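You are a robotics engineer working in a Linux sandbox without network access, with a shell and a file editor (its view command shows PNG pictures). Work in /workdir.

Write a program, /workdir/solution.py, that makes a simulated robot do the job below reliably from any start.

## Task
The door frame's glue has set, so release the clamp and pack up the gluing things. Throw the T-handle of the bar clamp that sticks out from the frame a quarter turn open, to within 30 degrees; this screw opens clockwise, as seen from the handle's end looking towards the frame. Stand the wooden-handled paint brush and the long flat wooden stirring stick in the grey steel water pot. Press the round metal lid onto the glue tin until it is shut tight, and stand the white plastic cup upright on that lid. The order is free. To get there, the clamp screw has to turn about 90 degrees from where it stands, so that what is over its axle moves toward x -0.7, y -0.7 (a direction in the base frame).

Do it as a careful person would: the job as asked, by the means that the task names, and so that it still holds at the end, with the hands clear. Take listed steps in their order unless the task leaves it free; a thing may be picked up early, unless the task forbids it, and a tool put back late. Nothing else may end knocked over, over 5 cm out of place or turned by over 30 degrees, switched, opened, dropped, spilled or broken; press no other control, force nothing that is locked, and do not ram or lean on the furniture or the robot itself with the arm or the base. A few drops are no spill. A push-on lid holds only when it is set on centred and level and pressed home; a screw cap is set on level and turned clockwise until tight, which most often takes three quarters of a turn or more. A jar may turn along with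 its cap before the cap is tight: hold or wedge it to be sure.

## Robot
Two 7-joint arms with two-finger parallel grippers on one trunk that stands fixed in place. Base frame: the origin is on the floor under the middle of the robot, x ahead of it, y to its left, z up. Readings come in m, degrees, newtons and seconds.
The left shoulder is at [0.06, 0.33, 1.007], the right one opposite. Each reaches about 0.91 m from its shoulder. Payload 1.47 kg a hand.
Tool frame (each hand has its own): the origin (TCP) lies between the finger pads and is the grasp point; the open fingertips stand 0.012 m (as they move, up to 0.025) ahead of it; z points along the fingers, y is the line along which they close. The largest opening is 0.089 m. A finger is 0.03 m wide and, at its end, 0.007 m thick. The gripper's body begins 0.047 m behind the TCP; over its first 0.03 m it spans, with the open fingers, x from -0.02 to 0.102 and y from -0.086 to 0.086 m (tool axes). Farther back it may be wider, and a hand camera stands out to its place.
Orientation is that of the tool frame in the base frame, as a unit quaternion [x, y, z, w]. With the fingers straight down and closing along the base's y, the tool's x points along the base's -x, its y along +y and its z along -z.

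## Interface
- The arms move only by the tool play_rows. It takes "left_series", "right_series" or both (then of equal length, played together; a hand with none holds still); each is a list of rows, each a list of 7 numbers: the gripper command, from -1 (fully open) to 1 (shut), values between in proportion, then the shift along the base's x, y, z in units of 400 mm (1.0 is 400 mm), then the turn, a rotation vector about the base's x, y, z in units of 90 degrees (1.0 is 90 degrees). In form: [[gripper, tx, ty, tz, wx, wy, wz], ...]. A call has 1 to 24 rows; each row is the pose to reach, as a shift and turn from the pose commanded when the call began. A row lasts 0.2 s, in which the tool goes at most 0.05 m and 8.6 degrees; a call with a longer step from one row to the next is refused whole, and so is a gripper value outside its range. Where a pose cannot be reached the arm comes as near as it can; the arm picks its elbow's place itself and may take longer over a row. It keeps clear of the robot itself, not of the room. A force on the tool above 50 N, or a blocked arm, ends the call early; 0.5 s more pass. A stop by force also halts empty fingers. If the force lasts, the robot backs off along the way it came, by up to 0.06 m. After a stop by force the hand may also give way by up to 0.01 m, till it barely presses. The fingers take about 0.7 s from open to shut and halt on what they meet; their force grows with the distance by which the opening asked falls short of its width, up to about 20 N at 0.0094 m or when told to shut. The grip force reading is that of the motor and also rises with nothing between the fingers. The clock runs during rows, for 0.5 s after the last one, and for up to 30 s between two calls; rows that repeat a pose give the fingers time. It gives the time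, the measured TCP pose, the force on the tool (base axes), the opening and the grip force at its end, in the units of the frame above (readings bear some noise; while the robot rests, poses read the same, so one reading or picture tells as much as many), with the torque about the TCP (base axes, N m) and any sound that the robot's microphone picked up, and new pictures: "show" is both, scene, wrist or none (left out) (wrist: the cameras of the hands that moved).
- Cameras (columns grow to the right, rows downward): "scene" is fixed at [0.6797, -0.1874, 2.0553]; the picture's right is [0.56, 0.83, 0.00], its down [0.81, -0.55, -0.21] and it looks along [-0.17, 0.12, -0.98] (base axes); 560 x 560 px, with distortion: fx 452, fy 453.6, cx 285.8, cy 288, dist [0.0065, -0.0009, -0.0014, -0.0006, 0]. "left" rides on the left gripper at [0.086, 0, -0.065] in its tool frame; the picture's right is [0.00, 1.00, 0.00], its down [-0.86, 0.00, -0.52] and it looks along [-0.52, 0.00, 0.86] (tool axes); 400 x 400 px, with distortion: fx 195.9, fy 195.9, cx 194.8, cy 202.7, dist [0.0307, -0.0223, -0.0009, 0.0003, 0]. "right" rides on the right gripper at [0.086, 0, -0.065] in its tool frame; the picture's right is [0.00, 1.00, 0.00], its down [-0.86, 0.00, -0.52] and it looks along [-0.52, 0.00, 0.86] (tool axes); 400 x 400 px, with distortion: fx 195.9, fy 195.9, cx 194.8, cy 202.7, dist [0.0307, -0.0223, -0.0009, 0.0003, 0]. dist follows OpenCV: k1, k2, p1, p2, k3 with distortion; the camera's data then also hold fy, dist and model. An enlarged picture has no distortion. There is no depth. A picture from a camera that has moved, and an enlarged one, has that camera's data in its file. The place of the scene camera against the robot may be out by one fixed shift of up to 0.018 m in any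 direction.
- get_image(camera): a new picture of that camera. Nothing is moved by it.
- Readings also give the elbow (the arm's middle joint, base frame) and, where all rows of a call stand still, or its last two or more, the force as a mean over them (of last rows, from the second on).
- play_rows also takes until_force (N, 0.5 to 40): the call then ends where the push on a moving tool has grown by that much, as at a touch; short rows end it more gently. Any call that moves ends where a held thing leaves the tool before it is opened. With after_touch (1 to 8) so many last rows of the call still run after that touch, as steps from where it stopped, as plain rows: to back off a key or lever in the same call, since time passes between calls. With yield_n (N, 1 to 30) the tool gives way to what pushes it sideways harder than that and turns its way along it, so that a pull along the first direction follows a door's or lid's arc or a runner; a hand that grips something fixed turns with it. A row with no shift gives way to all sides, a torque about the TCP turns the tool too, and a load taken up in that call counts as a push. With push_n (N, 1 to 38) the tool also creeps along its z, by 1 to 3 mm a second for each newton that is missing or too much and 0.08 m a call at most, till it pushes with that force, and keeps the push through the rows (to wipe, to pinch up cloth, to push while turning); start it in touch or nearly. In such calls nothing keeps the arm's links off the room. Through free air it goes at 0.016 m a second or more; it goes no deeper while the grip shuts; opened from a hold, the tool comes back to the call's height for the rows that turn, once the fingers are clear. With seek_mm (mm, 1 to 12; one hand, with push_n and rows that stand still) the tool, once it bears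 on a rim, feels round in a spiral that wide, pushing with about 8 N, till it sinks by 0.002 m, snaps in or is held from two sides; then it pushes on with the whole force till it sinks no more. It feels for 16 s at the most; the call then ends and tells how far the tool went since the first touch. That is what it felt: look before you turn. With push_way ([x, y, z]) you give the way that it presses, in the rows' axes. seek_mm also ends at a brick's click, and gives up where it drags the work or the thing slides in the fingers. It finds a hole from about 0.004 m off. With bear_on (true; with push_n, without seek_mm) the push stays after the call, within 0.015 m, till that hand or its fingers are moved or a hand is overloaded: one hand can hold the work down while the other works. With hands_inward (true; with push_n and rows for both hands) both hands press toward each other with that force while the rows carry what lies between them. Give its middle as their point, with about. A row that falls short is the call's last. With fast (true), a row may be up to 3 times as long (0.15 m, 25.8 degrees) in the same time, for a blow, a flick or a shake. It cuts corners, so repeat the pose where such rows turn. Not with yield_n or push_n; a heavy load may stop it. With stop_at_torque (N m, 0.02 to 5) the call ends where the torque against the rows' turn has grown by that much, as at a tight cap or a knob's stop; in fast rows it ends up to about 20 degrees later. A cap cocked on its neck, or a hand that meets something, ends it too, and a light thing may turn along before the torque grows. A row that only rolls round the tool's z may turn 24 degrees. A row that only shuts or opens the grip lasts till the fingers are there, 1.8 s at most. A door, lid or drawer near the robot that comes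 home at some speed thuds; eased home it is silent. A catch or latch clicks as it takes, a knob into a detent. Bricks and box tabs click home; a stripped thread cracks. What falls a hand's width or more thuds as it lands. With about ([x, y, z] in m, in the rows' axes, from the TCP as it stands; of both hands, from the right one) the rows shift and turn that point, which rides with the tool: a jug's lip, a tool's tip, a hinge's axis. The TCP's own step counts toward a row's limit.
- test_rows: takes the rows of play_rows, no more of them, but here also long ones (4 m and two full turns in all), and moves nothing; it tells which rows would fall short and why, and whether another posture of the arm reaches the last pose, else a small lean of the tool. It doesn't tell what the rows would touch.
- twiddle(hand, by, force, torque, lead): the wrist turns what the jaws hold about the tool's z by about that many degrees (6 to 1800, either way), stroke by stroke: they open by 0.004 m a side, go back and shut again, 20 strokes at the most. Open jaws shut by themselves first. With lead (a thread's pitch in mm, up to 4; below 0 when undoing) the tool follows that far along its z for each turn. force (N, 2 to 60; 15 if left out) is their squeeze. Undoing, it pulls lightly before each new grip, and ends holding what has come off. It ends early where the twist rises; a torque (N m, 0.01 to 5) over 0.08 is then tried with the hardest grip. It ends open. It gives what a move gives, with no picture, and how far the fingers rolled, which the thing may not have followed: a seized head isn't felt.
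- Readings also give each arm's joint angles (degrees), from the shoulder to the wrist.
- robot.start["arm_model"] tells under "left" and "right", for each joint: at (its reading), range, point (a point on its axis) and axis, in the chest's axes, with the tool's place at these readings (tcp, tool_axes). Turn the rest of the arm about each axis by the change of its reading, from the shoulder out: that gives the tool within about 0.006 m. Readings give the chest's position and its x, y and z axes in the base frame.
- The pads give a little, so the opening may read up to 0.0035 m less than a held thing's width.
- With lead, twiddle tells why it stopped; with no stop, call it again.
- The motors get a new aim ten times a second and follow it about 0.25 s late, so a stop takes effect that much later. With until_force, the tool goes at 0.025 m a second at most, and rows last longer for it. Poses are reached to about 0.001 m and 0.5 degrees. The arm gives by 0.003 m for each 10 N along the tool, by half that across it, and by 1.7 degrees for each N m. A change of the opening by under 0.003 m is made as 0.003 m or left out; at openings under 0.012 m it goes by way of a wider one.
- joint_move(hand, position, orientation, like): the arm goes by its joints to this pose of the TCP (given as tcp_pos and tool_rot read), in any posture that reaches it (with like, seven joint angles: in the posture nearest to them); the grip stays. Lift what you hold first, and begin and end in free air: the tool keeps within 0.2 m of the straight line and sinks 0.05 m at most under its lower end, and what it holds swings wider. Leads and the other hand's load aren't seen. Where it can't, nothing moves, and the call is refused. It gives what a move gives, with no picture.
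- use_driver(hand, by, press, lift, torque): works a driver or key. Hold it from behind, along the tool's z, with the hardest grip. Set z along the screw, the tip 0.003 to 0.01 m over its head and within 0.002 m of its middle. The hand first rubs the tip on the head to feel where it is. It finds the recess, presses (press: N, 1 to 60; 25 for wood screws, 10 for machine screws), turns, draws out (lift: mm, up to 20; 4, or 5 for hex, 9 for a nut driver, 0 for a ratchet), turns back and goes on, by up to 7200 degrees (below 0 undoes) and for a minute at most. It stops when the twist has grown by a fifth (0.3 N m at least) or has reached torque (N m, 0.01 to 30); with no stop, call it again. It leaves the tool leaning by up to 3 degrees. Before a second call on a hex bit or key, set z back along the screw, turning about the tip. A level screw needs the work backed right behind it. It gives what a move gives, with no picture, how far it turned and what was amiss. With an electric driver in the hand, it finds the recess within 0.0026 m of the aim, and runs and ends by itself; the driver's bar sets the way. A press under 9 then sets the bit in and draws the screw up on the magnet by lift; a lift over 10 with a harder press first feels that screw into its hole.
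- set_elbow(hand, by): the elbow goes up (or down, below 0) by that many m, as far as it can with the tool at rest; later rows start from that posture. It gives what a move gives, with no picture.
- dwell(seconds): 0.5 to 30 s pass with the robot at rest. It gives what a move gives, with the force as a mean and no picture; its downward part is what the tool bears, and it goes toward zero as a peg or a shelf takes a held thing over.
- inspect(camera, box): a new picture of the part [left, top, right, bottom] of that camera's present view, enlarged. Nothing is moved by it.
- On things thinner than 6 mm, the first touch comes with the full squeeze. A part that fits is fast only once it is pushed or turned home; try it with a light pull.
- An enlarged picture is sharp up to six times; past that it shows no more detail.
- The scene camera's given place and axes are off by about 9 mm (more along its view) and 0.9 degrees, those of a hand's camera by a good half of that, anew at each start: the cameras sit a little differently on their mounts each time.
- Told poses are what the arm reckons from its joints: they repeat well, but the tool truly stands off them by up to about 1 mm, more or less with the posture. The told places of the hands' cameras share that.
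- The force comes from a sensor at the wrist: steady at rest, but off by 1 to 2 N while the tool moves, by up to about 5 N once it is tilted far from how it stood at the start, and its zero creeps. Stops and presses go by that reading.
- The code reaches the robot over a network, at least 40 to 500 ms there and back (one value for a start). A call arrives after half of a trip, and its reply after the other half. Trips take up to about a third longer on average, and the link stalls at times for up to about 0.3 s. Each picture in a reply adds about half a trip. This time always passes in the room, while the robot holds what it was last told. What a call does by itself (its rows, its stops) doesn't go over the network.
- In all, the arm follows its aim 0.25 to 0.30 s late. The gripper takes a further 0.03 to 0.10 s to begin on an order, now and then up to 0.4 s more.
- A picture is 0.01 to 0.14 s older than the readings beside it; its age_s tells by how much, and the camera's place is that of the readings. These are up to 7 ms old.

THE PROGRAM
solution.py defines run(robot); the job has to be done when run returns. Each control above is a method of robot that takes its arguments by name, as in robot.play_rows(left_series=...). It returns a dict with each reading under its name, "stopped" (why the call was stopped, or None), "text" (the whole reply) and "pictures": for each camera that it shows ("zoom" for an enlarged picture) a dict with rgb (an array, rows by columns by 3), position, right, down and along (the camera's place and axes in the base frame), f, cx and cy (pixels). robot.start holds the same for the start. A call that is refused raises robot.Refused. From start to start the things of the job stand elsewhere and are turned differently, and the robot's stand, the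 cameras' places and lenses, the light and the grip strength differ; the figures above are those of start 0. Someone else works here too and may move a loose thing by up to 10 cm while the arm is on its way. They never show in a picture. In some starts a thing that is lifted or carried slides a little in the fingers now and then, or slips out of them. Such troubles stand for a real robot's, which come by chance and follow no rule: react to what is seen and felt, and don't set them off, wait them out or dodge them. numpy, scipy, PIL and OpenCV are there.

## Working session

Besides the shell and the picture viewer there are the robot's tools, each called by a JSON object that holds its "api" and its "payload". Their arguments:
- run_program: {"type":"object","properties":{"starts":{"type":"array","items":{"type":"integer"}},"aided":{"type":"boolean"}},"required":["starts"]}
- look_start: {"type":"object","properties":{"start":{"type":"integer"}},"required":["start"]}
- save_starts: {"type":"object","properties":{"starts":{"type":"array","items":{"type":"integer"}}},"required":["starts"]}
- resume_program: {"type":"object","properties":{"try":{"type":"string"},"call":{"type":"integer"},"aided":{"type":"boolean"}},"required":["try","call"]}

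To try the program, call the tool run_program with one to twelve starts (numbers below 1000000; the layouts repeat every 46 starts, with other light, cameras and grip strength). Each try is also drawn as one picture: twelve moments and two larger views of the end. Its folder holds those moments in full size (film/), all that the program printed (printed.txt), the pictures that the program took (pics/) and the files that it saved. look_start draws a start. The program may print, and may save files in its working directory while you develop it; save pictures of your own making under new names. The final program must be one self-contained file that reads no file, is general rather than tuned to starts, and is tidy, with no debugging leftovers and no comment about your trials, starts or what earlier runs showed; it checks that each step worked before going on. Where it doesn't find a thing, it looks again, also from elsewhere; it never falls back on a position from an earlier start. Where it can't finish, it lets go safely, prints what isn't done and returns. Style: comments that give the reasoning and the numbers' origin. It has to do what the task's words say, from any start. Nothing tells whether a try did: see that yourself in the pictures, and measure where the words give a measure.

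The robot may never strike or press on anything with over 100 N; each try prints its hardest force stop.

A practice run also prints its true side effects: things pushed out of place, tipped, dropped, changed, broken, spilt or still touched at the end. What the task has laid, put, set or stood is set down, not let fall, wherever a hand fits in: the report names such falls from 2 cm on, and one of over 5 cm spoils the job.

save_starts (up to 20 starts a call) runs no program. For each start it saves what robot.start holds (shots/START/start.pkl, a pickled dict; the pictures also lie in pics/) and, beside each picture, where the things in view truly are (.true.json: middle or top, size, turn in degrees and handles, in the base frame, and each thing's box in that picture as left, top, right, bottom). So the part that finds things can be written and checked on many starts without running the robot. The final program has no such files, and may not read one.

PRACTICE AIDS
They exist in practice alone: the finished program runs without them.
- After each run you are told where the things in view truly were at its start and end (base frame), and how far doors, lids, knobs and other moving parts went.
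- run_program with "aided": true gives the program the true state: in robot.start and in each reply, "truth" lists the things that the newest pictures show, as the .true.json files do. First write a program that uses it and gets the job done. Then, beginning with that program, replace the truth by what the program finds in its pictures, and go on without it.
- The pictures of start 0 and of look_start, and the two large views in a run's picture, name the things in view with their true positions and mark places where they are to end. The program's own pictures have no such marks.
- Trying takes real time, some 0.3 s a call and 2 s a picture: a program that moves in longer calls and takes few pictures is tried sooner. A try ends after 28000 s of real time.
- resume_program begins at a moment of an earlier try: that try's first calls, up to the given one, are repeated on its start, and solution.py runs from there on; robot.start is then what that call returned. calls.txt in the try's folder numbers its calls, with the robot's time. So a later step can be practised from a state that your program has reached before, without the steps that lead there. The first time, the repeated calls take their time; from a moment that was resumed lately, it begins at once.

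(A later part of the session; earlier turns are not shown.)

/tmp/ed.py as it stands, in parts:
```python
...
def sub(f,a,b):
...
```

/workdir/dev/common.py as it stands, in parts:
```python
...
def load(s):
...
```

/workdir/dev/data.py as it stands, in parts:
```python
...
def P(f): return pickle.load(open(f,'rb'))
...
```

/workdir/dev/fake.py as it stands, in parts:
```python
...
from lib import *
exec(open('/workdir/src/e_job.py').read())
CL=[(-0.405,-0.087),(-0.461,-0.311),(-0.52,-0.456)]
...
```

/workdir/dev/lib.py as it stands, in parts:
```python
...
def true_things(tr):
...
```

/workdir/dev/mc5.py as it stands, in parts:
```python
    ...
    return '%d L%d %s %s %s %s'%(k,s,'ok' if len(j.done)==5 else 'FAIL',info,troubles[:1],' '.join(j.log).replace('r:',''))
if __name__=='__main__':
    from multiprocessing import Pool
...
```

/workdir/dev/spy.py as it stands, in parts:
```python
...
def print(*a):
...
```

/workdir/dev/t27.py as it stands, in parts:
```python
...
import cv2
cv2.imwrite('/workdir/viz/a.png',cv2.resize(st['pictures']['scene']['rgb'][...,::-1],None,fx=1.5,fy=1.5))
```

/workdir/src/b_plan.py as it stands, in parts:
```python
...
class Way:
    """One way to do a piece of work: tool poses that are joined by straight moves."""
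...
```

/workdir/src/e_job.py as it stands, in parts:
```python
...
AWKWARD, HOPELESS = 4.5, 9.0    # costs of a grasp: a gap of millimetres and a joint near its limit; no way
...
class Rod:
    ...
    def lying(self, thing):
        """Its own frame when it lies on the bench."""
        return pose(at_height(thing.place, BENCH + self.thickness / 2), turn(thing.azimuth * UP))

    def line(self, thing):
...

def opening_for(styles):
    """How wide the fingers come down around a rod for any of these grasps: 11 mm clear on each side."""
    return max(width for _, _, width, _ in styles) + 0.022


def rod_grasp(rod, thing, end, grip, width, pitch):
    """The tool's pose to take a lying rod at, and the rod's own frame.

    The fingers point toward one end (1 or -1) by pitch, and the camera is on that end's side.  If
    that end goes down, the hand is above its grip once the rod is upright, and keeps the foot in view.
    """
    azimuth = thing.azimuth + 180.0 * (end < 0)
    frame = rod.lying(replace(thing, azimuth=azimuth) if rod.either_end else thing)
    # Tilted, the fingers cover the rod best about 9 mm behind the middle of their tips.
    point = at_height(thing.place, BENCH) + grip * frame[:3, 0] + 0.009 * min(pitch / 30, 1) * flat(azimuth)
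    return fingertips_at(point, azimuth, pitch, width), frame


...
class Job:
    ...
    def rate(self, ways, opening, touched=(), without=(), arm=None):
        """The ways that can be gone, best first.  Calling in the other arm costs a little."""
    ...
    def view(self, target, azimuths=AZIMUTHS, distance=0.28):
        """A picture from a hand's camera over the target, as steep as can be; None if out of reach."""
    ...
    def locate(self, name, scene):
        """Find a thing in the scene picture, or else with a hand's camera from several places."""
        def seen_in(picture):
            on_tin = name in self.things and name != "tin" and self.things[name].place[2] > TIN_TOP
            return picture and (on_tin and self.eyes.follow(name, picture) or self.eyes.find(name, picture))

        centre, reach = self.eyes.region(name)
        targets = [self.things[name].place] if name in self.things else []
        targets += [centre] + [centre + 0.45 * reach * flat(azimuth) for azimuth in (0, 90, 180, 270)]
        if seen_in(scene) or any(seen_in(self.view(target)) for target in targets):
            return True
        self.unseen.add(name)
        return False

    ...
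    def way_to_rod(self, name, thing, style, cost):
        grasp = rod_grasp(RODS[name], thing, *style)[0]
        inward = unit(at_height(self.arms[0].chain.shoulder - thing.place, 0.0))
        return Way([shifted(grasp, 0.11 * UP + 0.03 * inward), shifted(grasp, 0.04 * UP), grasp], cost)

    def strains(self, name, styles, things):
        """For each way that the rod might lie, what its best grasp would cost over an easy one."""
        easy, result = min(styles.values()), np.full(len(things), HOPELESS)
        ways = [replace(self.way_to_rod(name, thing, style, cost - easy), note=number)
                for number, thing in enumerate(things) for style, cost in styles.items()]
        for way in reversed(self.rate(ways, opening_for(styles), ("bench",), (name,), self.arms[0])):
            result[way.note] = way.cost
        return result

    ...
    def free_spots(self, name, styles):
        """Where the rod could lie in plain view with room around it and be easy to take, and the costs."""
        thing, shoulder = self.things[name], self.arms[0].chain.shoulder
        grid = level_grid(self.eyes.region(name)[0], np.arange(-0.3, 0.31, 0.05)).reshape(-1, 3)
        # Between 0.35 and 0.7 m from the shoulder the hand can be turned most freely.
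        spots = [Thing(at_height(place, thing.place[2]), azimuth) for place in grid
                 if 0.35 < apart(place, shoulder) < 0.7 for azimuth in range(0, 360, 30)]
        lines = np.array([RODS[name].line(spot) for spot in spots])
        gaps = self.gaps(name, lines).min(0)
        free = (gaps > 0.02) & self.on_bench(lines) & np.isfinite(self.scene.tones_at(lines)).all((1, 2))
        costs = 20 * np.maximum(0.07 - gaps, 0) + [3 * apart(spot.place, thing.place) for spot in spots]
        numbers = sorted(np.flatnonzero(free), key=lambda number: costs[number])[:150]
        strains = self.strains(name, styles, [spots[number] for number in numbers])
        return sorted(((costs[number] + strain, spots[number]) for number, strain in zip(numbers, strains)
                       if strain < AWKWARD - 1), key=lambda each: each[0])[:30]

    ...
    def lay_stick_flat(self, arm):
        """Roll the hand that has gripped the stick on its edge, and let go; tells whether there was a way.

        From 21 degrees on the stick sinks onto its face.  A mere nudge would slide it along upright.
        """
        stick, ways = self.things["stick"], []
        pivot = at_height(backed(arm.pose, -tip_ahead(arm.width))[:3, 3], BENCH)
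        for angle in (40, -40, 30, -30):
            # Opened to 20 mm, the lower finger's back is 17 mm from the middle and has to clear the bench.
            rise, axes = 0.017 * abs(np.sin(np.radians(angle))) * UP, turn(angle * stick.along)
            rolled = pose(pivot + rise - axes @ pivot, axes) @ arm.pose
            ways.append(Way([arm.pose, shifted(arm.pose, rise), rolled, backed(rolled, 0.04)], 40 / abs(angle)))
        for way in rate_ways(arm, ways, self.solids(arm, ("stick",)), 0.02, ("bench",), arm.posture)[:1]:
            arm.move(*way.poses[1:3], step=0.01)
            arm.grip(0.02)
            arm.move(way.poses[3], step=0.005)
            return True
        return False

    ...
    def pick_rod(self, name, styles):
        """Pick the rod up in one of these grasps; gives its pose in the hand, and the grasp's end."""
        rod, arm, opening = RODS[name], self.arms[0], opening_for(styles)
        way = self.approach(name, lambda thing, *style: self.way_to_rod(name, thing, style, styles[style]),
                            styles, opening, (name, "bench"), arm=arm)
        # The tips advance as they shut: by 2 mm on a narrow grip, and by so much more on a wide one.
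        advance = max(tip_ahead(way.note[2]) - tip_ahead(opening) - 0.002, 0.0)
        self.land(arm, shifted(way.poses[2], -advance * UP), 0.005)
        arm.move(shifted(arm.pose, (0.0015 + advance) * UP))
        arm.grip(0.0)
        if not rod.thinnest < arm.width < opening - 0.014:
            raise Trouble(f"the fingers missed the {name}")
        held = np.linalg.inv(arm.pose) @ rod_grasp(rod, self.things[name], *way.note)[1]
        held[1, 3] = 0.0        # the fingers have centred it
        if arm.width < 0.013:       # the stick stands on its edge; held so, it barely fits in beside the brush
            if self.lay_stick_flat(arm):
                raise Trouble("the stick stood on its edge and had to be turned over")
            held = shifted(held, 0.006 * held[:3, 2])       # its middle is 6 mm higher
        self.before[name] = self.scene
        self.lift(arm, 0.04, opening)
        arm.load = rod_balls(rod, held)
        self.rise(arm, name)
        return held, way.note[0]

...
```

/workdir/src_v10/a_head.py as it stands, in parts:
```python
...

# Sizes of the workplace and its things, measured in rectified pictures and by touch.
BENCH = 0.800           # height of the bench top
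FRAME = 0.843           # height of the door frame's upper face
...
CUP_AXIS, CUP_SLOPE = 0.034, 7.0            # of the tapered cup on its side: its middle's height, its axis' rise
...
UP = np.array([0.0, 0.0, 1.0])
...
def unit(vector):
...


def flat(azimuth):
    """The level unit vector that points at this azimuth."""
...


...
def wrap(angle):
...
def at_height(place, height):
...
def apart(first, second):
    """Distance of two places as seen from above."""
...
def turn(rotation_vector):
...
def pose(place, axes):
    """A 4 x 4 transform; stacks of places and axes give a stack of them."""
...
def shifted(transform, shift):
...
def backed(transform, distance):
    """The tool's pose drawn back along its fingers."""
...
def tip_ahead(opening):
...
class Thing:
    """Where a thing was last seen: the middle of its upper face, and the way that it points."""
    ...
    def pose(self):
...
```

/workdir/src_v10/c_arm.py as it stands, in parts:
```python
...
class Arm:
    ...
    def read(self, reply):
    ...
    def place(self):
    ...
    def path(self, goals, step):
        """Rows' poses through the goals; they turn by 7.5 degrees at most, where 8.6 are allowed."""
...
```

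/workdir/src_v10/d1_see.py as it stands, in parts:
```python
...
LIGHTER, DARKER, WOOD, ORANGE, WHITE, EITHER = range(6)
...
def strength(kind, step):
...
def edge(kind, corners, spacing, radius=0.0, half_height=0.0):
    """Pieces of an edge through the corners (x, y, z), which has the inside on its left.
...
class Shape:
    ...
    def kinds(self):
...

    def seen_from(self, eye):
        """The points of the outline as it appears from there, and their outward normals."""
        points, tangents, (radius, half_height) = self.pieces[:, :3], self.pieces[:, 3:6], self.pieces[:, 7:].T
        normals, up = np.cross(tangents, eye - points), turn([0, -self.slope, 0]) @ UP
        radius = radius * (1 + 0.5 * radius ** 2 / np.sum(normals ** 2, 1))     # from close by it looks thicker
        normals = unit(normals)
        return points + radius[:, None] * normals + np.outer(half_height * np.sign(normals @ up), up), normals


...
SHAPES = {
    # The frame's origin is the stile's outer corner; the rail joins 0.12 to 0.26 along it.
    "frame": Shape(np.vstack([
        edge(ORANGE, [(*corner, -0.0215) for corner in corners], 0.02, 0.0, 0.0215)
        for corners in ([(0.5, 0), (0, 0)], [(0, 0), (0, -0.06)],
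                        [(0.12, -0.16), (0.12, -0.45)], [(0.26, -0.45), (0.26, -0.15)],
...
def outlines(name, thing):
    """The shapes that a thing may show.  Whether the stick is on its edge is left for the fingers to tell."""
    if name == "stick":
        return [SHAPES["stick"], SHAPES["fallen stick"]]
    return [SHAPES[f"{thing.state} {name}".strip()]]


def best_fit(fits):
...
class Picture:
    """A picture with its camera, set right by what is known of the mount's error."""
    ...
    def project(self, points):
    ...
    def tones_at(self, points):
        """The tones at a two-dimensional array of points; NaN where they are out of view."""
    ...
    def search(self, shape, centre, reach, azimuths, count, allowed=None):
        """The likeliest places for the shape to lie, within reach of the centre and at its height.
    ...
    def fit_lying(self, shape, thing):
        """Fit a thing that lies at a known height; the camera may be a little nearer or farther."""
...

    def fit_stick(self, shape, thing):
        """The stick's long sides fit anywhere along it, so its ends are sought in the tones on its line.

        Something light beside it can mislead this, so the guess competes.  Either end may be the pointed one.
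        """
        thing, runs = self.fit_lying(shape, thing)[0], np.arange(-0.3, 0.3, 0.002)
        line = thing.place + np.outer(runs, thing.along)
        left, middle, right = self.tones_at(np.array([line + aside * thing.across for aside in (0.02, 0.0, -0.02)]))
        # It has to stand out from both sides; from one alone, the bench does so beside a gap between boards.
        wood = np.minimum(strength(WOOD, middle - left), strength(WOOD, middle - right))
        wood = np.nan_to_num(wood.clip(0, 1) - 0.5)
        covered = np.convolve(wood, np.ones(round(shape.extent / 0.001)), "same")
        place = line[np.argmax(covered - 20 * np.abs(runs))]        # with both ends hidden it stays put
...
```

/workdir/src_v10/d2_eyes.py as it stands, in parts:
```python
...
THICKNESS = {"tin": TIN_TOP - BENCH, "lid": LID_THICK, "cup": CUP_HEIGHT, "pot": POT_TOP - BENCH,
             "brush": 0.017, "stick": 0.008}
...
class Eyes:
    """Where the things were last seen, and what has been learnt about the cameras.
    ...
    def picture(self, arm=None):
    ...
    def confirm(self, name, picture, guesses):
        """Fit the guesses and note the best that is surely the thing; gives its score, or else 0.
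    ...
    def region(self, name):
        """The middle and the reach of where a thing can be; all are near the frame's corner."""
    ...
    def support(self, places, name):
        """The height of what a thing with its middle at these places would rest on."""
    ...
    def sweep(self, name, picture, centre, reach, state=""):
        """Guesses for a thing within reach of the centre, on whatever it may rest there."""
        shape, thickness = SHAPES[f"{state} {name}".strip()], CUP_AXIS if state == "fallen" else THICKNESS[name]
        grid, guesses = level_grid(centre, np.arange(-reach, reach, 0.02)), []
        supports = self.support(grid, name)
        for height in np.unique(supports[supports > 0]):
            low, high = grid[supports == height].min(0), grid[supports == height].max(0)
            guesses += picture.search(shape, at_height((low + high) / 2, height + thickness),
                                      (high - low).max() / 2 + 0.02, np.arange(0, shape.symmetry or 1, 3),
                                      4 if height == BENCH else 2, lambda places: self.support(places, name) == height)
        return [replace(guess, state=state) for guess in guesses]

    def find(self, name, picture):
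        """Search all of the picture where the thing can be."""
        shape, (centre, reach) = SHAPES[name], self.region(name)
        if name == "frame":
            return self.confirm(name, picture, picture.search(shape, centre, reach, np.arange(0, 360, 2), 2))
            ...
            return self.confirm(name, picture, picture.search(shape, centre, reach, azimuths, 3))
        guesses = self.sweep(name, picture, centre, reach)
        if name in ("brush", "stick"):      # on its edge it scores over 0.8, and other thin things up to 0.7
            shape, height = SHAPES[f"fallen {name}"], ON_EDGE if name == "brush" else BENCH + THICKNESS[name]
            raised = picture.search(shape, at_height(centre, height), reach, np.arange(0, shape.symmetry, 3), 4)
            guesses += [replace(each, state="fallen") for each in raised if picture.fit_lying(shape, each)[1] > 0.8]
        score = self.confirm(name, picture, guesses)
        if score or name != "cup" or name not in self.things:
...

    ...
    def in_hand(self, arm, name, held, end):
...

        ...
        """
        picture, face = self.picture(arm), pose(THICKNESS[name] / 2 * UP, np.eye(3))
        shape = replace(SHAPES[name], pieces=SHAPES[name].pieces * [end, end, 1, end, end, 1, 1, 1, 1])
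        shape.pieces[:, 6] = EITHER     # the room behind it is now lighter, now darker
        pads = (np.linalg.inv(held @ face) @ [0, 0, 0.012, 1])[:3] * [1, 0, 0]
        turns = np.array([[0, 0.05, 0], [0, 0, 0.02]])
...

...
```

```bash
cd /workdir; cp -r src src_v11a; cat /tmp/ed.py; cat dev/lib.py | head -40; cat dev/data.py | head -30; cat dev/build.py; nproc
```

```text
import re
def sub(f,a,b):
    p='/workdir/src/'+f; s=open(p).read(); assert s.count(a)==1,(f,a,s.count(a)); open(p,'w').write(s.replace(a,b))
import sys,time; sys.path.insert(0,'/workdir/dev')
from data import *
exec(''.join(open(f'/workdir/src/{n}.py').read() for n in ('a_head','b_plan','c_arm','d1_see','d2_eyes')))
np.set_printoptions(suppress=True,precision=3,linewidth=170)
def true_things(tr):
    out={}
    for k,t in tr.items():
        n=NAMES.get(k)
        if n=='handle':
            c,u,v,h=frame_truth(tr); out['handle']=Thing(at_height(h,AXLE),bearing(-v)); out['frame']=Thing(c,bearing(u))
        elif n: out[n]=Thing(top(t),t['yaw'] if n in('brush','stick') else 0.0)
    return out
def hand_balls(tool,width):
    b=np.vstack([finger_balls(width),HAND_BALLS[:6]]); return np.column_stack([apply(tool,b[:,:3]),b[:,3]])
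def pic_of(d):
    b=hand_balls(d['tool'],d['width']) if d.get('tool') is not None and d['cam']!='scene' else NO_LOAD
    return Picture(d['cam'],d['pic'],np.zeros(6),b)
import sys,glob,os; sys.path.insert(0,'/workdir/dev')
from common import *
NAMES={'paint brush':'brush','stirring stick':'stick','brush water pot':'pot','glue tin':'tin','tin lid':'lid','glue cup':'cup','clamp screw':'handle'}
INV={v:k for k,v in NAMES.items()}
def P(f): return pickle.load(open(f,'rb'))
def G(p): return sorted(glob.glob('/workdir/runs/'+p))
def top(t): return np.array([t['centre'][0],t['centre'][1],t['foot_top_z'][1]])
def frame_truth(tr):
    t=tr['clamp screw']; ax=np.array(t['axis'],float); ax/=np.linalg.norm(ax); h=np.array(t['pivot'])-.0365*ax
    u=np.cross([0,0,1],ax); c=h+.4115*ax-.197*u; c[2]=.843
    return c,u,-ax,h
import sys,glob
# usage: build.py [extra dev files...]  -> solution.py
parts=sorted(glob.glob('/workdir/src/*.py'))
only=[a[1:] for a in sys.argv[1:] if a.startswith('+')]
if only: parts=[p for p in parts if p.split('/')[-1][0] in only[0]]
parts+=[a for a in sys.argv[1:] if not a.startswith('+')]
open('/workdir/solution.py','w').write(''.join(open(p).read() for p in parts))
2
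```

```bash
cd /workdir; python3 - <<'E'
exec(open('/tmp/ed.py').read())
# --- seeing
sub('d1_see.py','''    def seen_from(self, eye):
        """The points of the outline''','''    def of_kind(self, kind):
        """The same outline against another ground, where all of its edges are of this kind."""
        return replace(self, pieces=np.where(np.arange(9) == 6, kind, self.pieces))

    def seen_from(self, eye):
        """The points of the outline''')
sub('d1_see.py','''    if name == "stick":
        return [SHAPES["stick"], SHAPES["fallen stick"]]
''','''    if name == "stick":     # it may have fallen onto the frame, whose wood is redder than its own
        kind = WHITE if thing.place[2] > FRAME else WOOD
        return [SHAPES["stick"].of_kind(kind), SHAPES["fallen stick"].of_kind(kind)]
''')
sub('d1_see.py','''        wood = np.minimum(strength(WOOD, middle - left), strength(WOOD, middle - right))''',
'''        wood = np.minimum(strength(shape.kinds[0], middle - left), strength(shape.kinds[0], middle - right))''')
sub('d2_eyes.py','''        shape = replace(SHAPES[name], pieces=SHAPES[name].pieces * [end, end, 1, end, end, 1, 1, 1, 1])
        shape.pieces[:, 6] = EITHER     # the room behind it is now lighter, now darker
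''','''        shape = SHAPES[name].of_kind(EITHER)        # the room behind it is now lighter, now darker
        shape.pieces *= [end, end, 1, end, end, 1, 1, 1, 1]
''')
sub('d2_eyes.py','''        shape, thickness = SHAPES[f"{state} {name}".strip()], CUP_AXIS if state == "fallen" else THICKNESS[name]
        grid, guesses''','''        thickness = CUP_AXIS if state == "fallen" else THICKNESS[name]
        grid, guesses''')
sub('d2_eyes.py','''            guesses += picture.search(shape, at_height((low + high) / 2, height + thickness),
                                      (high - low).max() / 2 + 0.02, np.arange(0, shape.symmetry or 1, 3),
                                      4 if height == BENCH else 2, lambda places: self.support(places, name) == height)
''','''            middle = at_height((low + high) / 2, height + thickness)
            for shape in outlines(name, Thing(middle, state=state)):
                guesses += picture.search(shape, middle, (high - low).max() / 2 + 0.02,
                                          np.arange(0, shape.symmetry or 1, 3), 4 if height == BENCH else 2,
                                          lambda places: self.support(places, name) == height)
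''')
E
grep -n "fallen" src/d2_eyes.py
```

```text
98:        thickness = CUP_AXIS if state == "fallen" else THICKNESS[name]
120:            shape, height = SHAPES[f"fallen {name}"], ON_EDGE if name == "brush" else BENCH + THICKNESS[name]
122:            guesses += [replace(each, state="fallen") for each in raised if picture.fit_lying(shape, each)[1] > 0.8]
126:        # A fallen cup's outline changes much with the line of sight, so it is sought patch by patch.
129:            guesses += self.sweep(name, picture, patch, 0.08, "fallen")
```

```bash
cd /workdir; python3 - <<'E'
exec(open('/tmp/ed.py').read())
sub('d2_eyes.py','''            for shape in outlines(name, Thing(middle, state=state)):
                guesses += picture.search(shape, middle, (high - low).max() / 2 + 0.02,
                                          np.arange(0, shape.symmetry or 1, 3), 4 if height == BENCH else 2,
                                          lambda places: self.support(places, name) == height)
''','''            shape = outlines(name, Thing(middle, state=state))[0]
            guesses += picture.search(shape, middle, (high - low).max() / 2 + 0.02,
                                      np.arange(0, shape.symmetry or 1, 3), 4 if height == BENCH else 2,
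                                      lambda places: self.support(places, name) == height)
''')
sub('d2_eyes.py','''    def find(self, name, picture):
        """Search all of the picture where the thing can be."""
        shape, (centre, reach) = SHAPES[name], self.region(name)
''','''    def find(self, name, picture, farther=0.0):
        """Search all of the picture where the thing can be, or that much farther."""
        shape, (centre, reach) = SHAPES[name], self.region(name)
        reach += farther
''')
E
cat > dev/t33.py <<'E'
import sys; sys.path.insert(0,'/workdir/dev')
from lib import *
import json,cv2
def pic(f):
    d=json.load(open(f[:-4]+'.json')); d['rgb']=cv2.cvtColor(cv2.imread(f),cv2.COLOR_BGR2RGB); return d
class R:
    def inspect(s,camera,box): raise KeyError
def eyes_for(s):
    st,tr=load(s); e=Eyes(None,[]); e.things.update(true_things(tr)); e.enlarge=lambda p,*a:p; return e
if __name__=='__main__':
    d=pic('runs/047_start1078/pics/333_scene.png'); print(d.keys())
    e=eyes_for(1078%46); p=Picture('scene',d,np.zeros(6)); e.find('frame',p); print(e.things['frame'])
    c,r=e.region('stick')
    for g in e.sweep('stick',p,c,r): print(g.place,g.azimuth,[round(p.fit_lying(sh,g)[1],2) for sh in outlines('stick',g)],[round(p.fit_stick(sh,g)[1],2) for sh in outlines('stick',g)])
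    print(e.find('stick',p),e.things['stick'])
    d=P('runs/049_start531/L318_scene_picture_survey.pkl'); e=eyes_for(531%46); p=Picture('scene',d['pic'],d['mounts']['scene'])
    print(e.find('stick',p),e.find('stick',p,0.25),e.things['stick'])
E
python3 dev/t33.py
```

```text
dict_keys(['position', 'right', 'down', 'along', 'f', 'cx', 'cy', 'fy', 'dist', 'model', 'age_s', 'rgb'])
Thing(place=array([ 0.578, -0.026,  0.843]), azimuth=np.float64(44.359431125272266), state='')
[ 0.704 -0.544  0.808] 45 [np.float64(0.46), np.float64(0.52)] [np.float64(0.46), np.float64(0.52)]
[ 0.788 -0.457  0.808] 45 [np.float64(0.46), np.float64(0.51)] [np.float64(0.47), np.float64(0.51)]
[ 0.752 -0.535  0.808] 45 [np.float64(0.46), np.float64(0.54)] [np.float64(0.47), np.float64(0.54)]
[ 0.869 -0.376  0.808] 45 [np.float64(0.47), np.float64(0.5)] [np.float64(0.48), np.float64(0.5)]
[ 0.885 -0.129  0.851] 147 [np.float64(0.51), np.float64(1.0)] [np.float64(0.51), np.float64(1.0)]
[ 0.924 -0.159  0.851] 147 [np.float64(0.43), np.float64(0.85)] [np.float64(0.52), np.float64(0.99)]
0.999435083706403 Thing(place=array([ 0.884, -0.13 ,  0.851]), azimuth=np.float64(146.71811335206345), state='')
0.71126519329539 0.9786211195771835 Thing(place=array([ 0.734, -0.801,  0.808]), azimuth=np.float64(110.20104804032081), state='')
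```

```bash
cd /workdir; cat > dev/t34.py <<'E'
import sys; sys.path.insert(0,'/workdir/dev')
from t33 import *
for s in map(int,sys.argv[1:]):
    st,tr=load(s); e=eyes_for(s); true=dict(e.things); p=Picture('scene',st['pictures']['scene'],np.zeros(6))
    e.find('frame',p); fr=e.things['frame']; out=[]
    for name in ('stick','brush'):
        for far in (0,0.25):
            res=[]
            def conf(n,pic,gs):
                fit=Picture.fit_stick if n=='stick' else Picture.fit_lying
                for g in gs:
                    t,sc=best_fit(fit(pic,sh,g) for sh in outlines(n,g))
                    if apart(t.place,true[n].place)>0.15 : res.append((sc,t))
                return 1
            e.confirm=conf; e.find(name,p,far)
            for lo in ((0,1) if name=='stick' and not far else (None,)):
                r=[x for x in res if lo is None or (x[1].place[2]>FRAME)==lo]
                if r:
                    sc,t=max(r,key=lambda x:x[0]); d=t.place-fr.place
                    out.append('%s%s%s %.2f%s'%(name[0],'W' if far else '','F' if lo else '',sc,' (%.2f %.2f %d%s)'%(d@fr.along,d@fr.across,wrap(t.azimuth-fr.azimuth),t.state[:1]) if sc>SHAPES[name].sure-0.05 else ''))
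    print(s,' | '.join(out),flush=True)
E
export OMP_NUM_THREADS=1 OPENBLAS_NUM_THREADS=1; (timeout 560 python3 dev/t34.py $(seq 0 2 39) > /tmp/a0.txt & timeout 560 python3 dev/t34.py $(seq 1 2 39) > /tmp/a1.txt; wait); sort -n /tmp/a0.txt /tmp/a1.txt
```

```text
0 sF 0.52 | sW 0.52 | b 0.52 (-0.51 -0.48 76) | bW 0.51 (-0.57 -0.69 -107)
1 sF 0.52 | sW 0.65 | b 0.45 | bW 0.70 (-0.71 -0.68 -86)
2 sF 0.53 | sW 0.53 | b 0.42 | bW 0.53 (0.41 -0.48 -178)
3 sF 0.52 | sW 0.52 | b 0.54 (-0.56 -0.63 -100) | bW 0.53 (-0.56 -0.63 -100)
4 sF 0.53 | sW 0.53 | b 0.42 | bW 0.42
5 sF 0.69 (0.27 -0.46 -90) | sW 0.69 (0.27 -0.46 -90) | b 0.47 | bW 0.66 (-0.75 -0.56 92)
6 sF 0.55 | sW 0.53 | b 0.48 | bW 0.53 (-0.56 -0.64 -101)
7 sF 0.66 (0.13 -0.29 90) | sW 0.65 (-0.72 -0.57 89) | b 0.52 (-0.53 -0.60 73) | bW 0.75 (-0.72 -0.69 -85)
8 sF 0.50 | sW 0.52 | b 0.36 | bW 0.36
9 sF 0.53 | sW 0.52 | b 0.52 (-0.15 -0.44 0) | bW 0.67 (-0.73 -0.55 93)
10 sF 0.50 | sW 0.52 | b 0.46 | bW 0.46
11 s 0.93 (-0.26 -0.46 0) | sF 0.52 | sW 0.93 (-0.26 -0.46 0) | b 0.35 | bW 0.35
12 sF 0.53 | sW 0.57 | b 0.38 | bW 0.64 (-0.76 -0.59 90)
13 sF 0.53 | sW 0.62 | b 0.55 (-0.57 -0.71 -100) | bW 0.66 (-0.74 -0.69 -85)
14 sF 0.53 | sW 0.53 | b 0.41 | bW 0.41
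15 sF 0.53 | sW 0.52 | b 0.35 | bW 0.35
16 sF 0.56 | sW 0.55 | b 0.40 | bW 0.44
17 sF 0.55 | sW 0.55 | b 0.47 | bW 0.61 (-0.75 -0.57 90)
18 sF 0.52 | sW 0.53 | b 0.48 | bW 0.48
19 sF 0.58 | sW 0.72 (-0.72 -0.71 -85) | b 0.44 | bW 0.76 (-0.72 -0.69 -85)
20 sF 0.58 | sW 0.58 | b 0.39 | bW 0.39
21 sF 0.53 | sW 0.51 | b 0.48 | bW 0.48
22 sF 0.56 | sW 0.67 (-0.75 -0.55 95) | b 0.57 (-0.53 -0.59 73) | bW 0.65 (-0.75 -0.57 92)
23 sF 0.55 | sW 0.55 | b 0.52 (-0.52 -0.49 78) | bW 0.57 (-0.54 -0.62 -99)
24 sF 0.52 | sW 0.59 | b 0.52 (-0.54 -0.60 73) | bW 0.62 (-0.75 -0.57 93)
25 sF 0.60 | sW 0.55 | b 0.41 | bW 0.41
26 sF 0.55 | sW 0.60 | b 0.43 | bW 0.70 (-0.76 -0.70 -85)
27 sF 0.53 | sW 0.53 | b 0.35 | bW 0.49
28 sF 0.52 | sW 0.52 | b 0.37 | bW 0.37
29 sF 0.51 | sW 0.52 | b 0.42 | bW 0.50
30 sF 0.53 | sW 0.50 | b 0.51 (-0.51 -0.49 75) | bW 0.53 (-0.57 -0.69 -107)
31 sF 0.67 (0.27 -0.45 90) | sW 0.67 (0.27 -0.41 90) | b 0.43 | bW 0.56 (-0.76 -0.54 93)
32 sF 0.54 | sW 0.53 | b 0.51 (-0.52 -0.49 76) | bW 0.55 (-0.57 -0.66 -108)
33 sF 0.54 | sW 0.54 | b 0.40 | bW 0.40
34 sF 0.64 | sW 0.63 | b 0.55 (-0.56 -0.64 -102) | bW 0.56 (-0.56 -0.64 -102)
35 sF 0.53 | sW 0.54 | b 0.39 | bW 0.39
36 sF 0.52 | sW 0.52 | b 0.41 | bW 0.49
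37 sF 0.52 | sW 0.52 | b 0.37 | bW 0.37
38 sF 0.52 | sW 0.60 | b 0.52 (-0.52 -0.48 76) | bW 0.54 (-0.73 -0.55 90)
39 sF 0.51 | sW 0.51 | b 0.39 | bW 0.51 (-0.55 -0.62 -101)
```

```bash
cd /workdir; cat > /tmp/v.py <<'E'
import sys; sys.path.insert(0,'/workdir/dev')
from t33 import *
s=11
st,tr=load(s); e=eyes_for(s); true=dict(e.things); p=Picture('scene',st['pictures']['scene'],np.zeros(6))
e.find('frame',p); fr=e.things['frame']; im=cv2.resize(cv2.cvtColor(st['pictures']['scene']['rgb'],cv2.COLOR_RGB2BGR),None,fx=3,fy=3,interpolation=cv2.INTER_CUBIC)
def conf(n,pic,gs):
    for g in gs:
        a=[pic.fit_lying(sh,g) for sh in outlines(n,g)]
        t,sc=best_fit(pic.fit_stick(sh,g) for sh in outlines(n,g)); print(g.place,g.azimuth,g.state,[round(x[1],2) for x in a],t.place,round(sc,2))
        if sc>0.7:
            for k in (-1,1): cv2.circle(im,tuple((3*p.project(t.place+k*0.15*t.along)+1).astype(int)),5,(0,0,255),1)
    return 1
e.confirm=conf; e.find('stick',p); print(true['stick'])
cv2.imwrite('viz/a.png',im[900:1680,100:1000])
E
python3 /tmp/v.py
```

```text
[ 0.791 -0.409  0.808] 150  [np.float64(0.83), np.float64(0.5)] [ 0.797 -0.412  0.808] 1.0
[ 0.833 -0.433  0.808] 150  [np.float64(0.75), np.float64(0.43)] [ 0.797 -0.412  0.808] 1.0
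[ 0.746 -0.382  0.808] 150  [np.float64(0.67), np.float64(0.28)] [ 0.797 -0.412  0.808] 1.0
[ 0.875 -0.457  0.808] 150  [np.float64(0.64), np.float64(0.38)] [ 0.797 -0.412  0.808] 1.0
[ 0.989 -0.144  0.851] 135  [np.float64(0.45), np.float64(0.5)] [ 0.992 -0.141  0.851] 0.5
[ 0.953 -0.111  0.851] 135  [np.float64(0.44), np.float64(0.51)] [ 0.957 -0.107  0.851] 0.52
[ 0.723 -0.603  0.808] 48 fallen [np.float64(0.45), np.float64(0.93)] [ 0.722 -0.602  0.808] 0.93
[ 0.69  -0.636  0.808] 45 fallen [np.float64(0.41), np.float64(0.85)] [ 0.723 -0.601  0.808] 0.92
Thing(place=array([ 0.791, -0.422,  0.808]), azimuth=-32.0, state='')
```

View /workdir/viz/a.png

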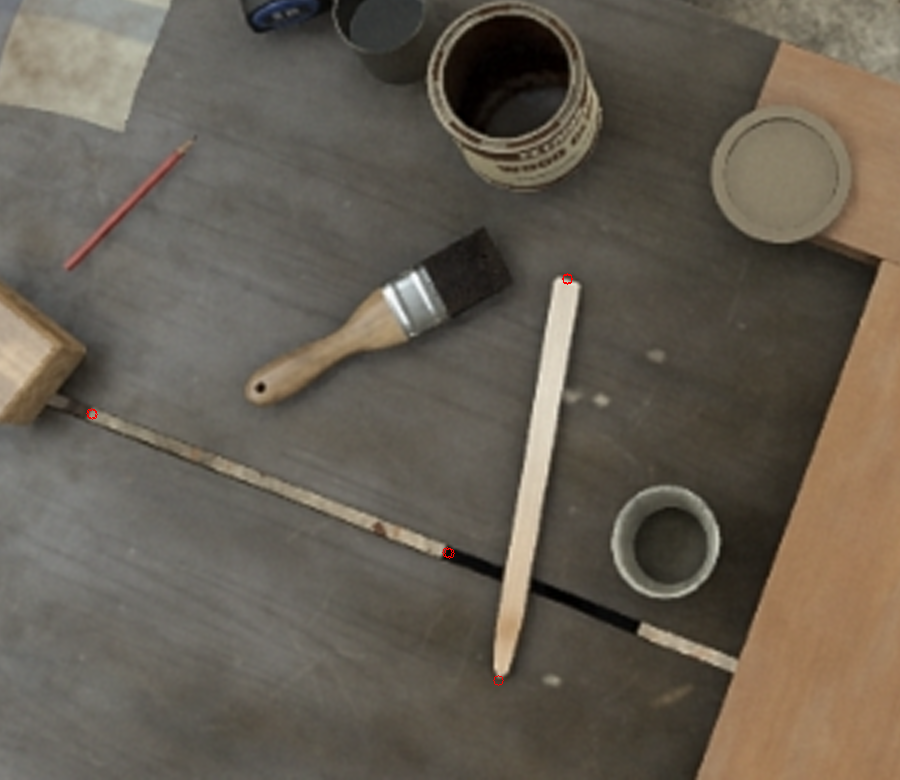

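```bash
cd /workdir; python3 - <<'E'
exec(open('/tmp/ed.py').read())
sub('d1_see.py','''    def fit_stick(self, shape, thing):
''','''    def profile(self, line, aside, kind):
        """How much each point of a line stands out from the places that far aside.

        It has to do so on both sides; on one alone, so does anything beside a wider thing.
        """
        left, middle, right = self.tones_at(np.array([line + aside, line, line - aside]))
        return np.minimum(strength(kind, middle - left), strength(kind, middle - right)).clip(0, 1)

    def is_gap(self, thing):
        """Whether a thin line, now light and now dark, runs along there for 0.1 m longer than the stick is."""
        line = thing.place + np.outer(np.arange(-0.45, 0.45, 0.005), thing.along)
        return 0.005 * np.sum(self.profile(line, 0.01 * thing.across, EITHER) > 0.5) > 0.4

    def fit_stick(self, shape, thing):
''')
sub('d1_see.py','''        left, middle, right = self.tones_at(np.array([line + aside * thing.across for aside in (0.02, 0.0, -0.02)]))
        # It has to stand out from both sides; from one alone, the bench does so beside a gap between boards.
        wood = np.minimum(strength(shape.kinds[0], middle - left), strength(shape.kinds[0], middle - right))
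        wood = np.nan_to_num(wood.clip(0, 1) - 0.5)
''','''        wood = np.nan_to_num(self.profile(line, 0.02 * thing.across, shape.kinds[0]) - 0.5)
''')
E
ls runs/044_start1037/pics | head -3
cat > dev/t35.py <<'E'
import sys; sys.path.insert(0,'/workdir/dev')
from t33 import *
def length(p,t,a=0.01,th=0.5):
    line=t.place+np.outer(np.arange(-0.45,0.45,0.005),t.along); return 0.005*np.sum(p.profile(line,a*t.across,EITHER)>th)
items=[(s,load(s)[0]['pictures']['scene']) for s in range(60)]
seen=set()
for r in G('0[2-4]*_start*'):
    s=int(r.split('start')[1]); f=sorted(glob.glob(r+'/pics/*_scene.png'))
    if s>=60 and s not in seen and f and s>1000: seen.add(s); items.append((s,f[1] if len(f)>1 else f[0]))
k=int(sys.argv[1]); out=[]
for s,d in items[k::2]:
    if isinstance(d,str): d=pic(d)
    e=eyes_for(s%46); true=dict(e.things); p=Picture('scene',d,np.zeros(6)); fr=true['frame']
    # along the seam only
    sh=SHAPES['fallen stick']; best=(0,0)
    for al in (-0.35,-0.15):
        for g in p.search(sh,at_height(fr.place+al*fr.along-0.47*fr.across,0.808),0.12,fr.azimuth+np.array([-2,0,2]),2):
            t,sc=p.fit_lying(sh,g)
            if apart(t.place,true['stick'].place)>0.1 and sc>best[0]: best=(sc,length(p,t))
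    g=p.search(SHAPES['stick'],true['stick'].place,0.04,true['stick'].azimuth+np.array([-2,0,2]),1)[0]; t,sc=p.fit_stick(SHAPES['stick'],g)
    out.append(length(p,t))
    if best[0]>0.6 or out[-1]>0.3: print(s,'gap %.2f len %.2f'%best,'true %.2f len %.2f'%(sc,out[-1]),flush=True)
print(len(out),np.sort(out)[-8:])
E
export OMP_NUM_THREADS=1 OPENBLAS_NUM_THREADS=1; (timeout 560 python3 dev/t35.py 0 > /tmp/a0.txt & timeout 560 python3 dev/t35.py 1 > /tmp/a1.txt; wait); sort -n /tmp/a0.txt /tmp/a1.txt
```

```text
000_left.json
000_left.png
000_right.json
0 gap 0.51 len 0.29 true 1.00 len 0.35
1 gap 0.47 len 0.10 true 1.00 len 0.33
2 gap 0.53 len 0.12 true 1.00 len 0.39
3 gap 0.53 len 0.10 true 1.00 len 0.36
4 gap 0.50 len 0.36 true 1.00 len 0.39
5 gap 0.00 len 0.00 true 1.00 len 0.36
6 gap 0.67 len 0.53 true 1.00 len 0.34
7 gap 0.44 len 0.10 true 1.00 len 0.31
8 gap 0.50 len 0.02 true 1.00 len 0.34
9 gap 0.62 len 0.39 true 1.00 len 0.57
11 gap 0.93 len 0.56 true 1.00 len 0.38
13 gap 0.52 len 0.14 true 1.00 len 0.43
14 gap 0.53 len 0.09 true 1.00 len 0.36
15 gap 0.53 len 0.07 true 1.00 len 0.33
16 gap 0.51 len 0.09 true 1.00 len 0.32
17 gap 0.49 len 0.13 true 1.00 len 0.34
18 gap 0.50 len 0.09 true 1.00 len 0.30
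19 gap 0.34 len 0.25 true 0.99 len 0.35
20 gap 0.54 len 0.03 true 1.00 len 0.31
21 gap 0.52 len 0.03 true 1.00 len 0.33
22 gap 0.51 len 0.08 true 1.00 len 0.33
23 gap 0.45 len 0.10 true 1.00 len 0.35
24 gap 0.53 len 0.10 true 0.99 len 0.38
26 gap 0.58 len 0.17 true 1.00 len 0.35
27 gap 0.51 len 0.35 true 1.00 len 0.34
29 gap 0.54 len 0.11 true 1.00 len 0.37
30 gap 0.54 len 0.06 true 1.00 len 0.33
31 gap 0.53 len 0.18 true 1.00 len 0.40
32 gap 0.54 len 0.08 true 1.00 len 0.31
33 gap 0.53 len 0.04 true 1.00 len 0.44
34 gap 0.51 len 0.12 true 1.00 len 0.32
35 gap 0.48 len 0.09 true 1.00 len 0.32
36 gap 0.50 len 0.09 true 1.00 len 0.36
37 gap 0.61 len 0.56 true 1.00 len 0.34
38 gap 0.63 len 0.67 true 1.00 len 0.35
39 gap 0.47 len 0.25 true 1.00 len 0.41
40 gap 0.53 len 0.06 true 1.00 len 0.30
41 gap 0.54 len 0.05 true 1.00 len 0.40
42 gap 0.54 len 0.03 true 1.00 len 0.33
43 gap 0.54 len 0.14 true 1.00 len 0.35
44 gap 0.00 len 0.00 true 0.98 len 0.43
45 gap 0.33 len 0.29 true 0.99 len 0.35
46 gap 0.42 len 0.49 true 1.00 len 0.36
47 gap 0.46 len 0.45 true 1.00 len 0.33
48 gap 0.49 len 0.20 true 1.00 len 0.33
49 gap 0.48 len 0.29 true 1.00 len 0.33
50 gap 0.56 len 0.12 true 1.00 len 0.43
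51 gap 0.00 len 0.00 true 1.00 len 0.34
52 gap 0.42 len 0.52 true 1.00 len 0.36
54 gap 0.50 len 0.24 true 1.00 len 0.32
55 gap 0.00 len 0.00 true 1.00 len 0.56
56 gap 0.55 len 0.07 true 0.99 len 0.34
57 gap 0.54 len 0.06 true 1.00 len 0.39
59 gap 0.49 len 0.09 true 1.00 len 0.41
71 [0.405 0.415 0.42  0.425 0.43  0.435 0.57  0.615]
71 [0.415 0.43  0.43  0.44  0.44  0.445 0.555 0.57 ]
1001 gap 0.53 len 0.05 true 1.00 len 0.35
1002 gap 0.54 len 0.14 true 1.00 len 0.35
1003 gap 0.50 len 0.24 true 1.00 len 0.31
1004 gap 0.55 len 0.09 true 1.00 len 0.33
1005 gap 0.48 len 0.64 true 1.00 len 0.39
1006 gap 0.51 len 0.04 true 1.00 len 0.31
1007 gap 0.52 len 0.06 true 1.00 len 0.39
1008 gap 0.55 len 0.04 true 1.00 len 0.31
1009 gap 0.54 len 0.06 true 1.00 len 0.36
1010 gap 0.00 len 0.00 true 1.00 len 0.43
1011 gap 0.42 len 0.25 true 1.00 len 0.38
1012 gap 0.54 len 0.09 true 1.00 len 0.36
1013 gap 0.46 len 0.09 true 0.99 len 0.33
1016 gap 0.54 len 0.10 true 1.00 len 0.40
1017 gap 0.51 len 0.18 true 1.00 len 0.35
1018 gap 0.20 len 0.28 true 0.75 len 0.37
1020 gap 0.55 len 0.01 true 1.00 len 0.35
1021 gap 0.00 len 0.00 true 1.00 len 0.61
1022 gap 0.51 len 0.07 true 1.00 len 0.38
1023 gap 0.48 len 0.12 true 0.99 len 0.39
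1025 gap 0.49 len 0.14 true 1.00 len 0.41
1027 gap 0.51 len 0.26 true 1.00 len 0.34
1028 gap 0.50 len 0.21 true 1.00 len 0.35
1029 gap 0.48 len 0.10 true 1.00 len 0.35
1030 gap 0.46 len 0.10 true 1.00 len 0.34
1031 gap 0.45 len 0.23 true 1.00 len 0.34
1032 gap 0.52 len 0.06 true 1.00 len 0.33
1033 gap 0.54 len 0.05 true 1.00 len 0.34
1034 gap 0.48 len 0.18 true 1.00 len 0.41
1035 gap 0.00 len 0.00 true 1.00 len 0.35
1036 gap 0.54 len 0.04 true 1.00 len 0.39
1037 gap 0.30 len 0.66 true 1.00 len 0.32
1038 gap 0.50 len 0.20 true 1.00 len 0.30
1039 gap 0.51 len 0.06 true 1.00 len 0.34
1040 gap 0.24 len 0.58 true 1.00 len 0.33
1041 gap 0.52 len 0.16 true 0.99 len 0.40
1042 gap 0.54 len 0.10 true 1.00 len 0.39
1043 gap 0.53 len 0.07 true 1.00 len 0.34
1044 gap 0.54 len 0.09 true 1.00 len 0.31
1045 gap 0.54 len 0.05 true 0.99 len 0.41
1047 gap 0.54 len 0.04 true 1.00 len 0.33
1048 gap 0.54 len 0.07 true 1.00 len 0.37
1049 gap 0.53 len 0.07 true 1.00 len 0.33
1050 gap 0.54 len 0.07 true 1.00 len 0.32
1051 gap 0.53 len 0.15 true 1.00 len 0.42
1052 gap 0.54 len 0.04 true 1.00 len 0.31
1053 gap 0.43 len 0.14 true 0.98 len 0.39
1054 gap 0.64 len 0.05 true 1.00 len 0.33
1055 gap 0.55 len 0.07 true 1.00 len 0.32
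1056 gap 0.00 len 0.00 true 0.97 len 0.44
1057 gap 0.00 len 0.00 true 0.96 len 0.31
1058 gap 0.54 len 0.09 true 1.00 len 0.39
1059 gap 0.48 len 0.14 true 1.00 len 0.35
1060 gap 0.54 len 0.01 true 0.99 len 0.32
1061 gap 0.54 len 0.07 true 1.00 len 0.34
1062 gap 0.54 len 0.09 true 0.99 len 0.42
1063 gap 0.00 len 0.00 true 0.98 len 0.32
1064 gap 0.53 len 0.07 true 1.00 len 0.37
1065 gap 0.49 len 0.12 true 1.00 len 0.30
1066 gap 0.52 len 0.12 true 1.00 len 0.34
1067 gap 0.00 len 0.00 true 0.99 len 0.57
1068 gap 0.49 len 0.44 true 1.00 len 0.45
1069 gap 0.53 len 0.15 true 1.00 len 0.42
1071 gap 0.51 len 0.13 true 1.00 len 0.42
1074 gap 0.52 len 0.07 true 1.00 len 0.33
1075 gap 0.49 len 0.14 true 1.00 len 0.31
1076 gap 0.56 len 0.39 true 1.00 len 0.34
1077 gap 0.44 len 0.32 true 1.00 len 0.34
1078 gap 0.53 len 0.04 true 1.00 len 0.34
1079 gap 0.52 len 0.07 true 0.99 len 0.33
1080 gap 0.50 len 0.04 true 1.00 len 0.35
1081 gap 0.54 len 0.40 true 1.00 len 0.35
1082 gap 0.55 len 0.07 true 1.00 len 0.41
```

```bash
cd /workdir; python3 - <<'E'
exec(open('/tmp/ed.py').read())
s=open('src/d1_see.py').read()
a=s.index('    def profile(self'); b=s.index('    def fit_stick(self')
s=s[:a]+s[b:]
open('src/d1_see.py','w').write(s)
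sub('d1_see.py','''        wood = np.nan_to_num(self.profile(line, 0.02 * thing.across, shape.kinds[0]) - 0.5)
''','''        left, middle, right = self.tones_at(np.array([line + aside * thing.across for aside in (0.02, 0.0, -0.02)]))
        # It has to stand out from both sides; from one alone, the bench does so beside a gap between boards.
        wood = np.minimum(strength(shape.kinds[0], middle - left), strength(shape.kinds[0], middle - right))
        wood = np.nan_to_num(wood.clip(0, 1) - 0.5)
''')
sub('d2_eyes.py','''    def find(self, name, picture, farther=0.0):
        """Search all of the picture where the thing can be, or that much farther."""
        shape, (centre, reach) = SHAPES[name], self.region(name)
        reach += farther
''','''    def find(self, name, picture, region=None):
        """Search all of the picture where the thing can be, or else the region that is given."""
        shape, (centre, reach) = SHAPES[name], region or self.region(name)
''')
sub('d2_eyes.py','''        guesses = self.sweep(name, picture, centre, reach)
        if name in ("brush", "stick"):      # on its edge''','''        guesses = self.sweep(name, picture, centre, reach)
        # Floor that shows between the bench's boards can pass for the stick's edge, so its face is sought first.
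        score = self.confirm(name, picture, guesses) if name == "stick" else 0.0
        if score:
            return score
        if name in ("brush", "stick"):      # on its edge''')
E
sed -n 108,138p src/d2_eyes.py
```

```text
        return [replace(guess, state=state) for guess in guesses]

    def find(self, name, picture, region=None):
        """Search all of the picture where the thing can be, or else the region that is given."""
        shape, (centre, reach) = SHAPES[name], region or self.region(name)
        if name == "frame":
            return self.confirm(name, picture, picture.search(shape, centre, reach, np.arange(0, 360, 2), 2))
        if name == "handle":
            azimuths = self.things["frame"].azimuth - 90 + np.array([-2, 0, 2])
            return self.confirm(name, picture, picture.search(shape, centre, reach, azimuths, 3))
        guesses = self.sweep(name, picture, centre, reach)
        # Floor that shows between the bench's boards can pass for the stick's edge, so its face is sought first.
        score = self.confirm(name, picture, guesses) if name == "stick" else 0.0
        if score:
            return score
        if name in ("brush", "stick"):      # on its edge it scores over 0.8, and other thin things up to 0.7
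            shape, height = SHAPES[f"fallen {name}"], ON_EDGE if name == "brush" else BENCH + THICKNESS[name]
            raised = picture.search(shape, at_height(centre, height), reach, np.arange(0, shape.symmetry, 3), 4)
            guesses += [replace(each, state="fallen") for each in raised if picture.fit_lying(shape, each)[1] > 0.8]
        score = self.confirm(name, picture, guesses)
        if score or name != "cup" or name not in self.things:
            return score
        # A fallen cup's outline changes much with the line of sight, so it is sought patch by patch.
        guesses = self.sweep(name, picture, centre, reach, "upturned")
        for patch in level_grid(centre, np.arange(0.08 - reach, reach, 0.15)).reshape(-1, 3):
            guesses += self.sweep(name, picture, patch, 0.08, "fallen")
        # Seen at a slant of 50 degrees or more, a standing cup has the same outline.
        return self.confirm(name, picture, [each for each in guesses if unit(picture.eye - each.place)[2] > 0.72])

    def follow(self, name, picture, reach=0.13):
        """Search near where the thing was, at the same height; someone may have moved it by 0.1."""
```

```bash
cd /workdir; python3 - <<'E'
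exec(open('/tmp/ed.py').read())
sub('d2_eyes.py','''        # Floor that shows between the bench's boards can pass for the stick's edge, so its face is sought first.
        score = self.confirm(name, picture, guesses) if name == "stick" else 0.0
        if score:
            return score
        if name in ("brush", "stick"):      # on its edge it scores over 0.8, and other thin things up to 0.7
''','''        # Floor that shows between the bench's boards can pass for the stick's edge, so its face comes first.
        if name == "brush" or name == "stick" and not any(picture.fit_stick(shape, each)[1] > 0.9 for each in guesses):
            # On its edge it scores over 0.8, and other thin things up to 0.7.
''')
sub('d1_see.py','''    if name == "stick":     # it may have fallen onto the frame, whose wood is redder than its own
        kind = WHITE if thing.place[2] > FRAME else WOOD
        return [SHAPES["stick"].of_kind(kind), SHAPES["fallen stick"].of_kind(kind)]
    return [SHAPES[f"{thing.state} {name}".strip()]]
''','''    if name != "stick":
        return [SHAPES[f"{thing.state} {name}".strip()]]
    shapes = [SHAPES["stick"], SHAPES["fallen stick"]]
    # On the frame it stands out by being paler.  So do the frame's own edges, which score up to 0.7.
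    return [replace(shape.of_kind(WHITE), sure=0.8) for shape in shapes] if thing.place[2] > FRAME else shapes
''')
# --- the job
sub('e_job.py','''        """Its own frame when it lies on the bench."""
        return pose(at_height(thing.place, BENCH + self.thickness / 2), turn(thing.azimuth * UP))
''','''        """Its own frame when it lies flat."""
        return shifted(thing.pose, -self.thickness / 2 * UP)
''')
sub('e_job.py','''    point = at_height(thing.place, BENCH) + grip * frame[:3, 0] + 0.009 * min(pitch / 30, 1) * flat(azimuth)
''','''    point = thing.place - rod.thickness * UP + grip * frame[:3, 0] + 0.009 * min(pitch / 30, 1) * flat(azimuth)
''')
sub('e_job.py','''def opening_for(styles):''','''def ground(thing):
    """The solids that the fingers may touch beside a rod, which lies on the bench or has fallen onto the frame."""
    return ("stile", "rail") if thing.place[2] > FRAME else ("bench",)


def opening_for(styles):''')
sub('e_job.py','''        if seen_in(scene) or any(seen_in(self.view(target)) for target in targets):
            return True
''','''        if seen_in(scene):
            return True
        if name == "stick":     # if it has slipped out of the fingers, it may have sprung over the frame's rail
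            frame = self.things["frame"]
            if self.eyes.find(name, scene, (centre + 0.55 * frame.along, 0.3)):
                return True
        if any(seen_in(self.view(target)) for target in targets):
            return True
''')
sub('e_job.py','''        inward = unit(at_height(self.arms[0].chain.shoulder - thing.place, 0.0))
        return Way(''','''        inward = unit(at_height(self.arms[0].chain.shoulder - thing.place, 0.0))
        # The fingers find their height by touch, which they cannot do where the rod sticks out over an edge.
        tips = backed(grasp, -tip_ahead(style[2]))[:3, 3]
        cost += HOPELESS * (self.eyes.support(tips, name) < tips[2] - 0.03)
        return Way(''')
sub('e_job.py','''        for way in reversed(self.rate(ways, opening_for(styles), ("bench",), (name,), self.arms[0])):''',
'''        for way in reversed(self.rate(ways, opening_for(styles), ground(things[0]), (name,), self.arms[0])):''')
sub('e_job.py','''        spots = [Thing(at_height(place, thing.place[2]), azimuth) for place in grid''','''        spots = [Thing(place + THICKNESS[name] * UP, azimuth) for place in grid''')
sub('e_job.py','''        pivot = at_height(backed(arm.pose, -tip_ahead(arm.width))[:3, 3], BENCH)''','''        pivot = at_height(backed(arm.pose, -tip_ahead(arm.width))[:3, 3], stick.place[2] - THICKNESS["stick"])''')
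sub('e_job.py','''0.02, ("bench",), arm.posture)[:1]:''','''0.02, ground(stick), arm.posture)[:1]:''')
sub('e_job.py','''                            styles, opening, (name, "bench"), arm=arm)''','''                            styles, opening, (name, *ground(self.things[name])), arm=arm)''')
E
grep -n "strains(" src/e_job.py; grep -n "\.lying(" src/e_job.py
```

```text
699:    def strains(self, name, styles, things):
730:        strains = self.strains(name, styles, [spots[number] for number in numbers])
750:        for shift, then in zip(shifts, self.strains(name, styles, moved)):
835:            strain = self.strains(name, styles, lying)[0]
840:            if others and self.strains(name, others, lying)[0] < strain - 1:
82:    frame = rod.lying(replace(thing, azimuth=azimuth) if rod.either_end else thing)
666:            laid = rod.lying(spot) @ np.linalg.inv(held)
```

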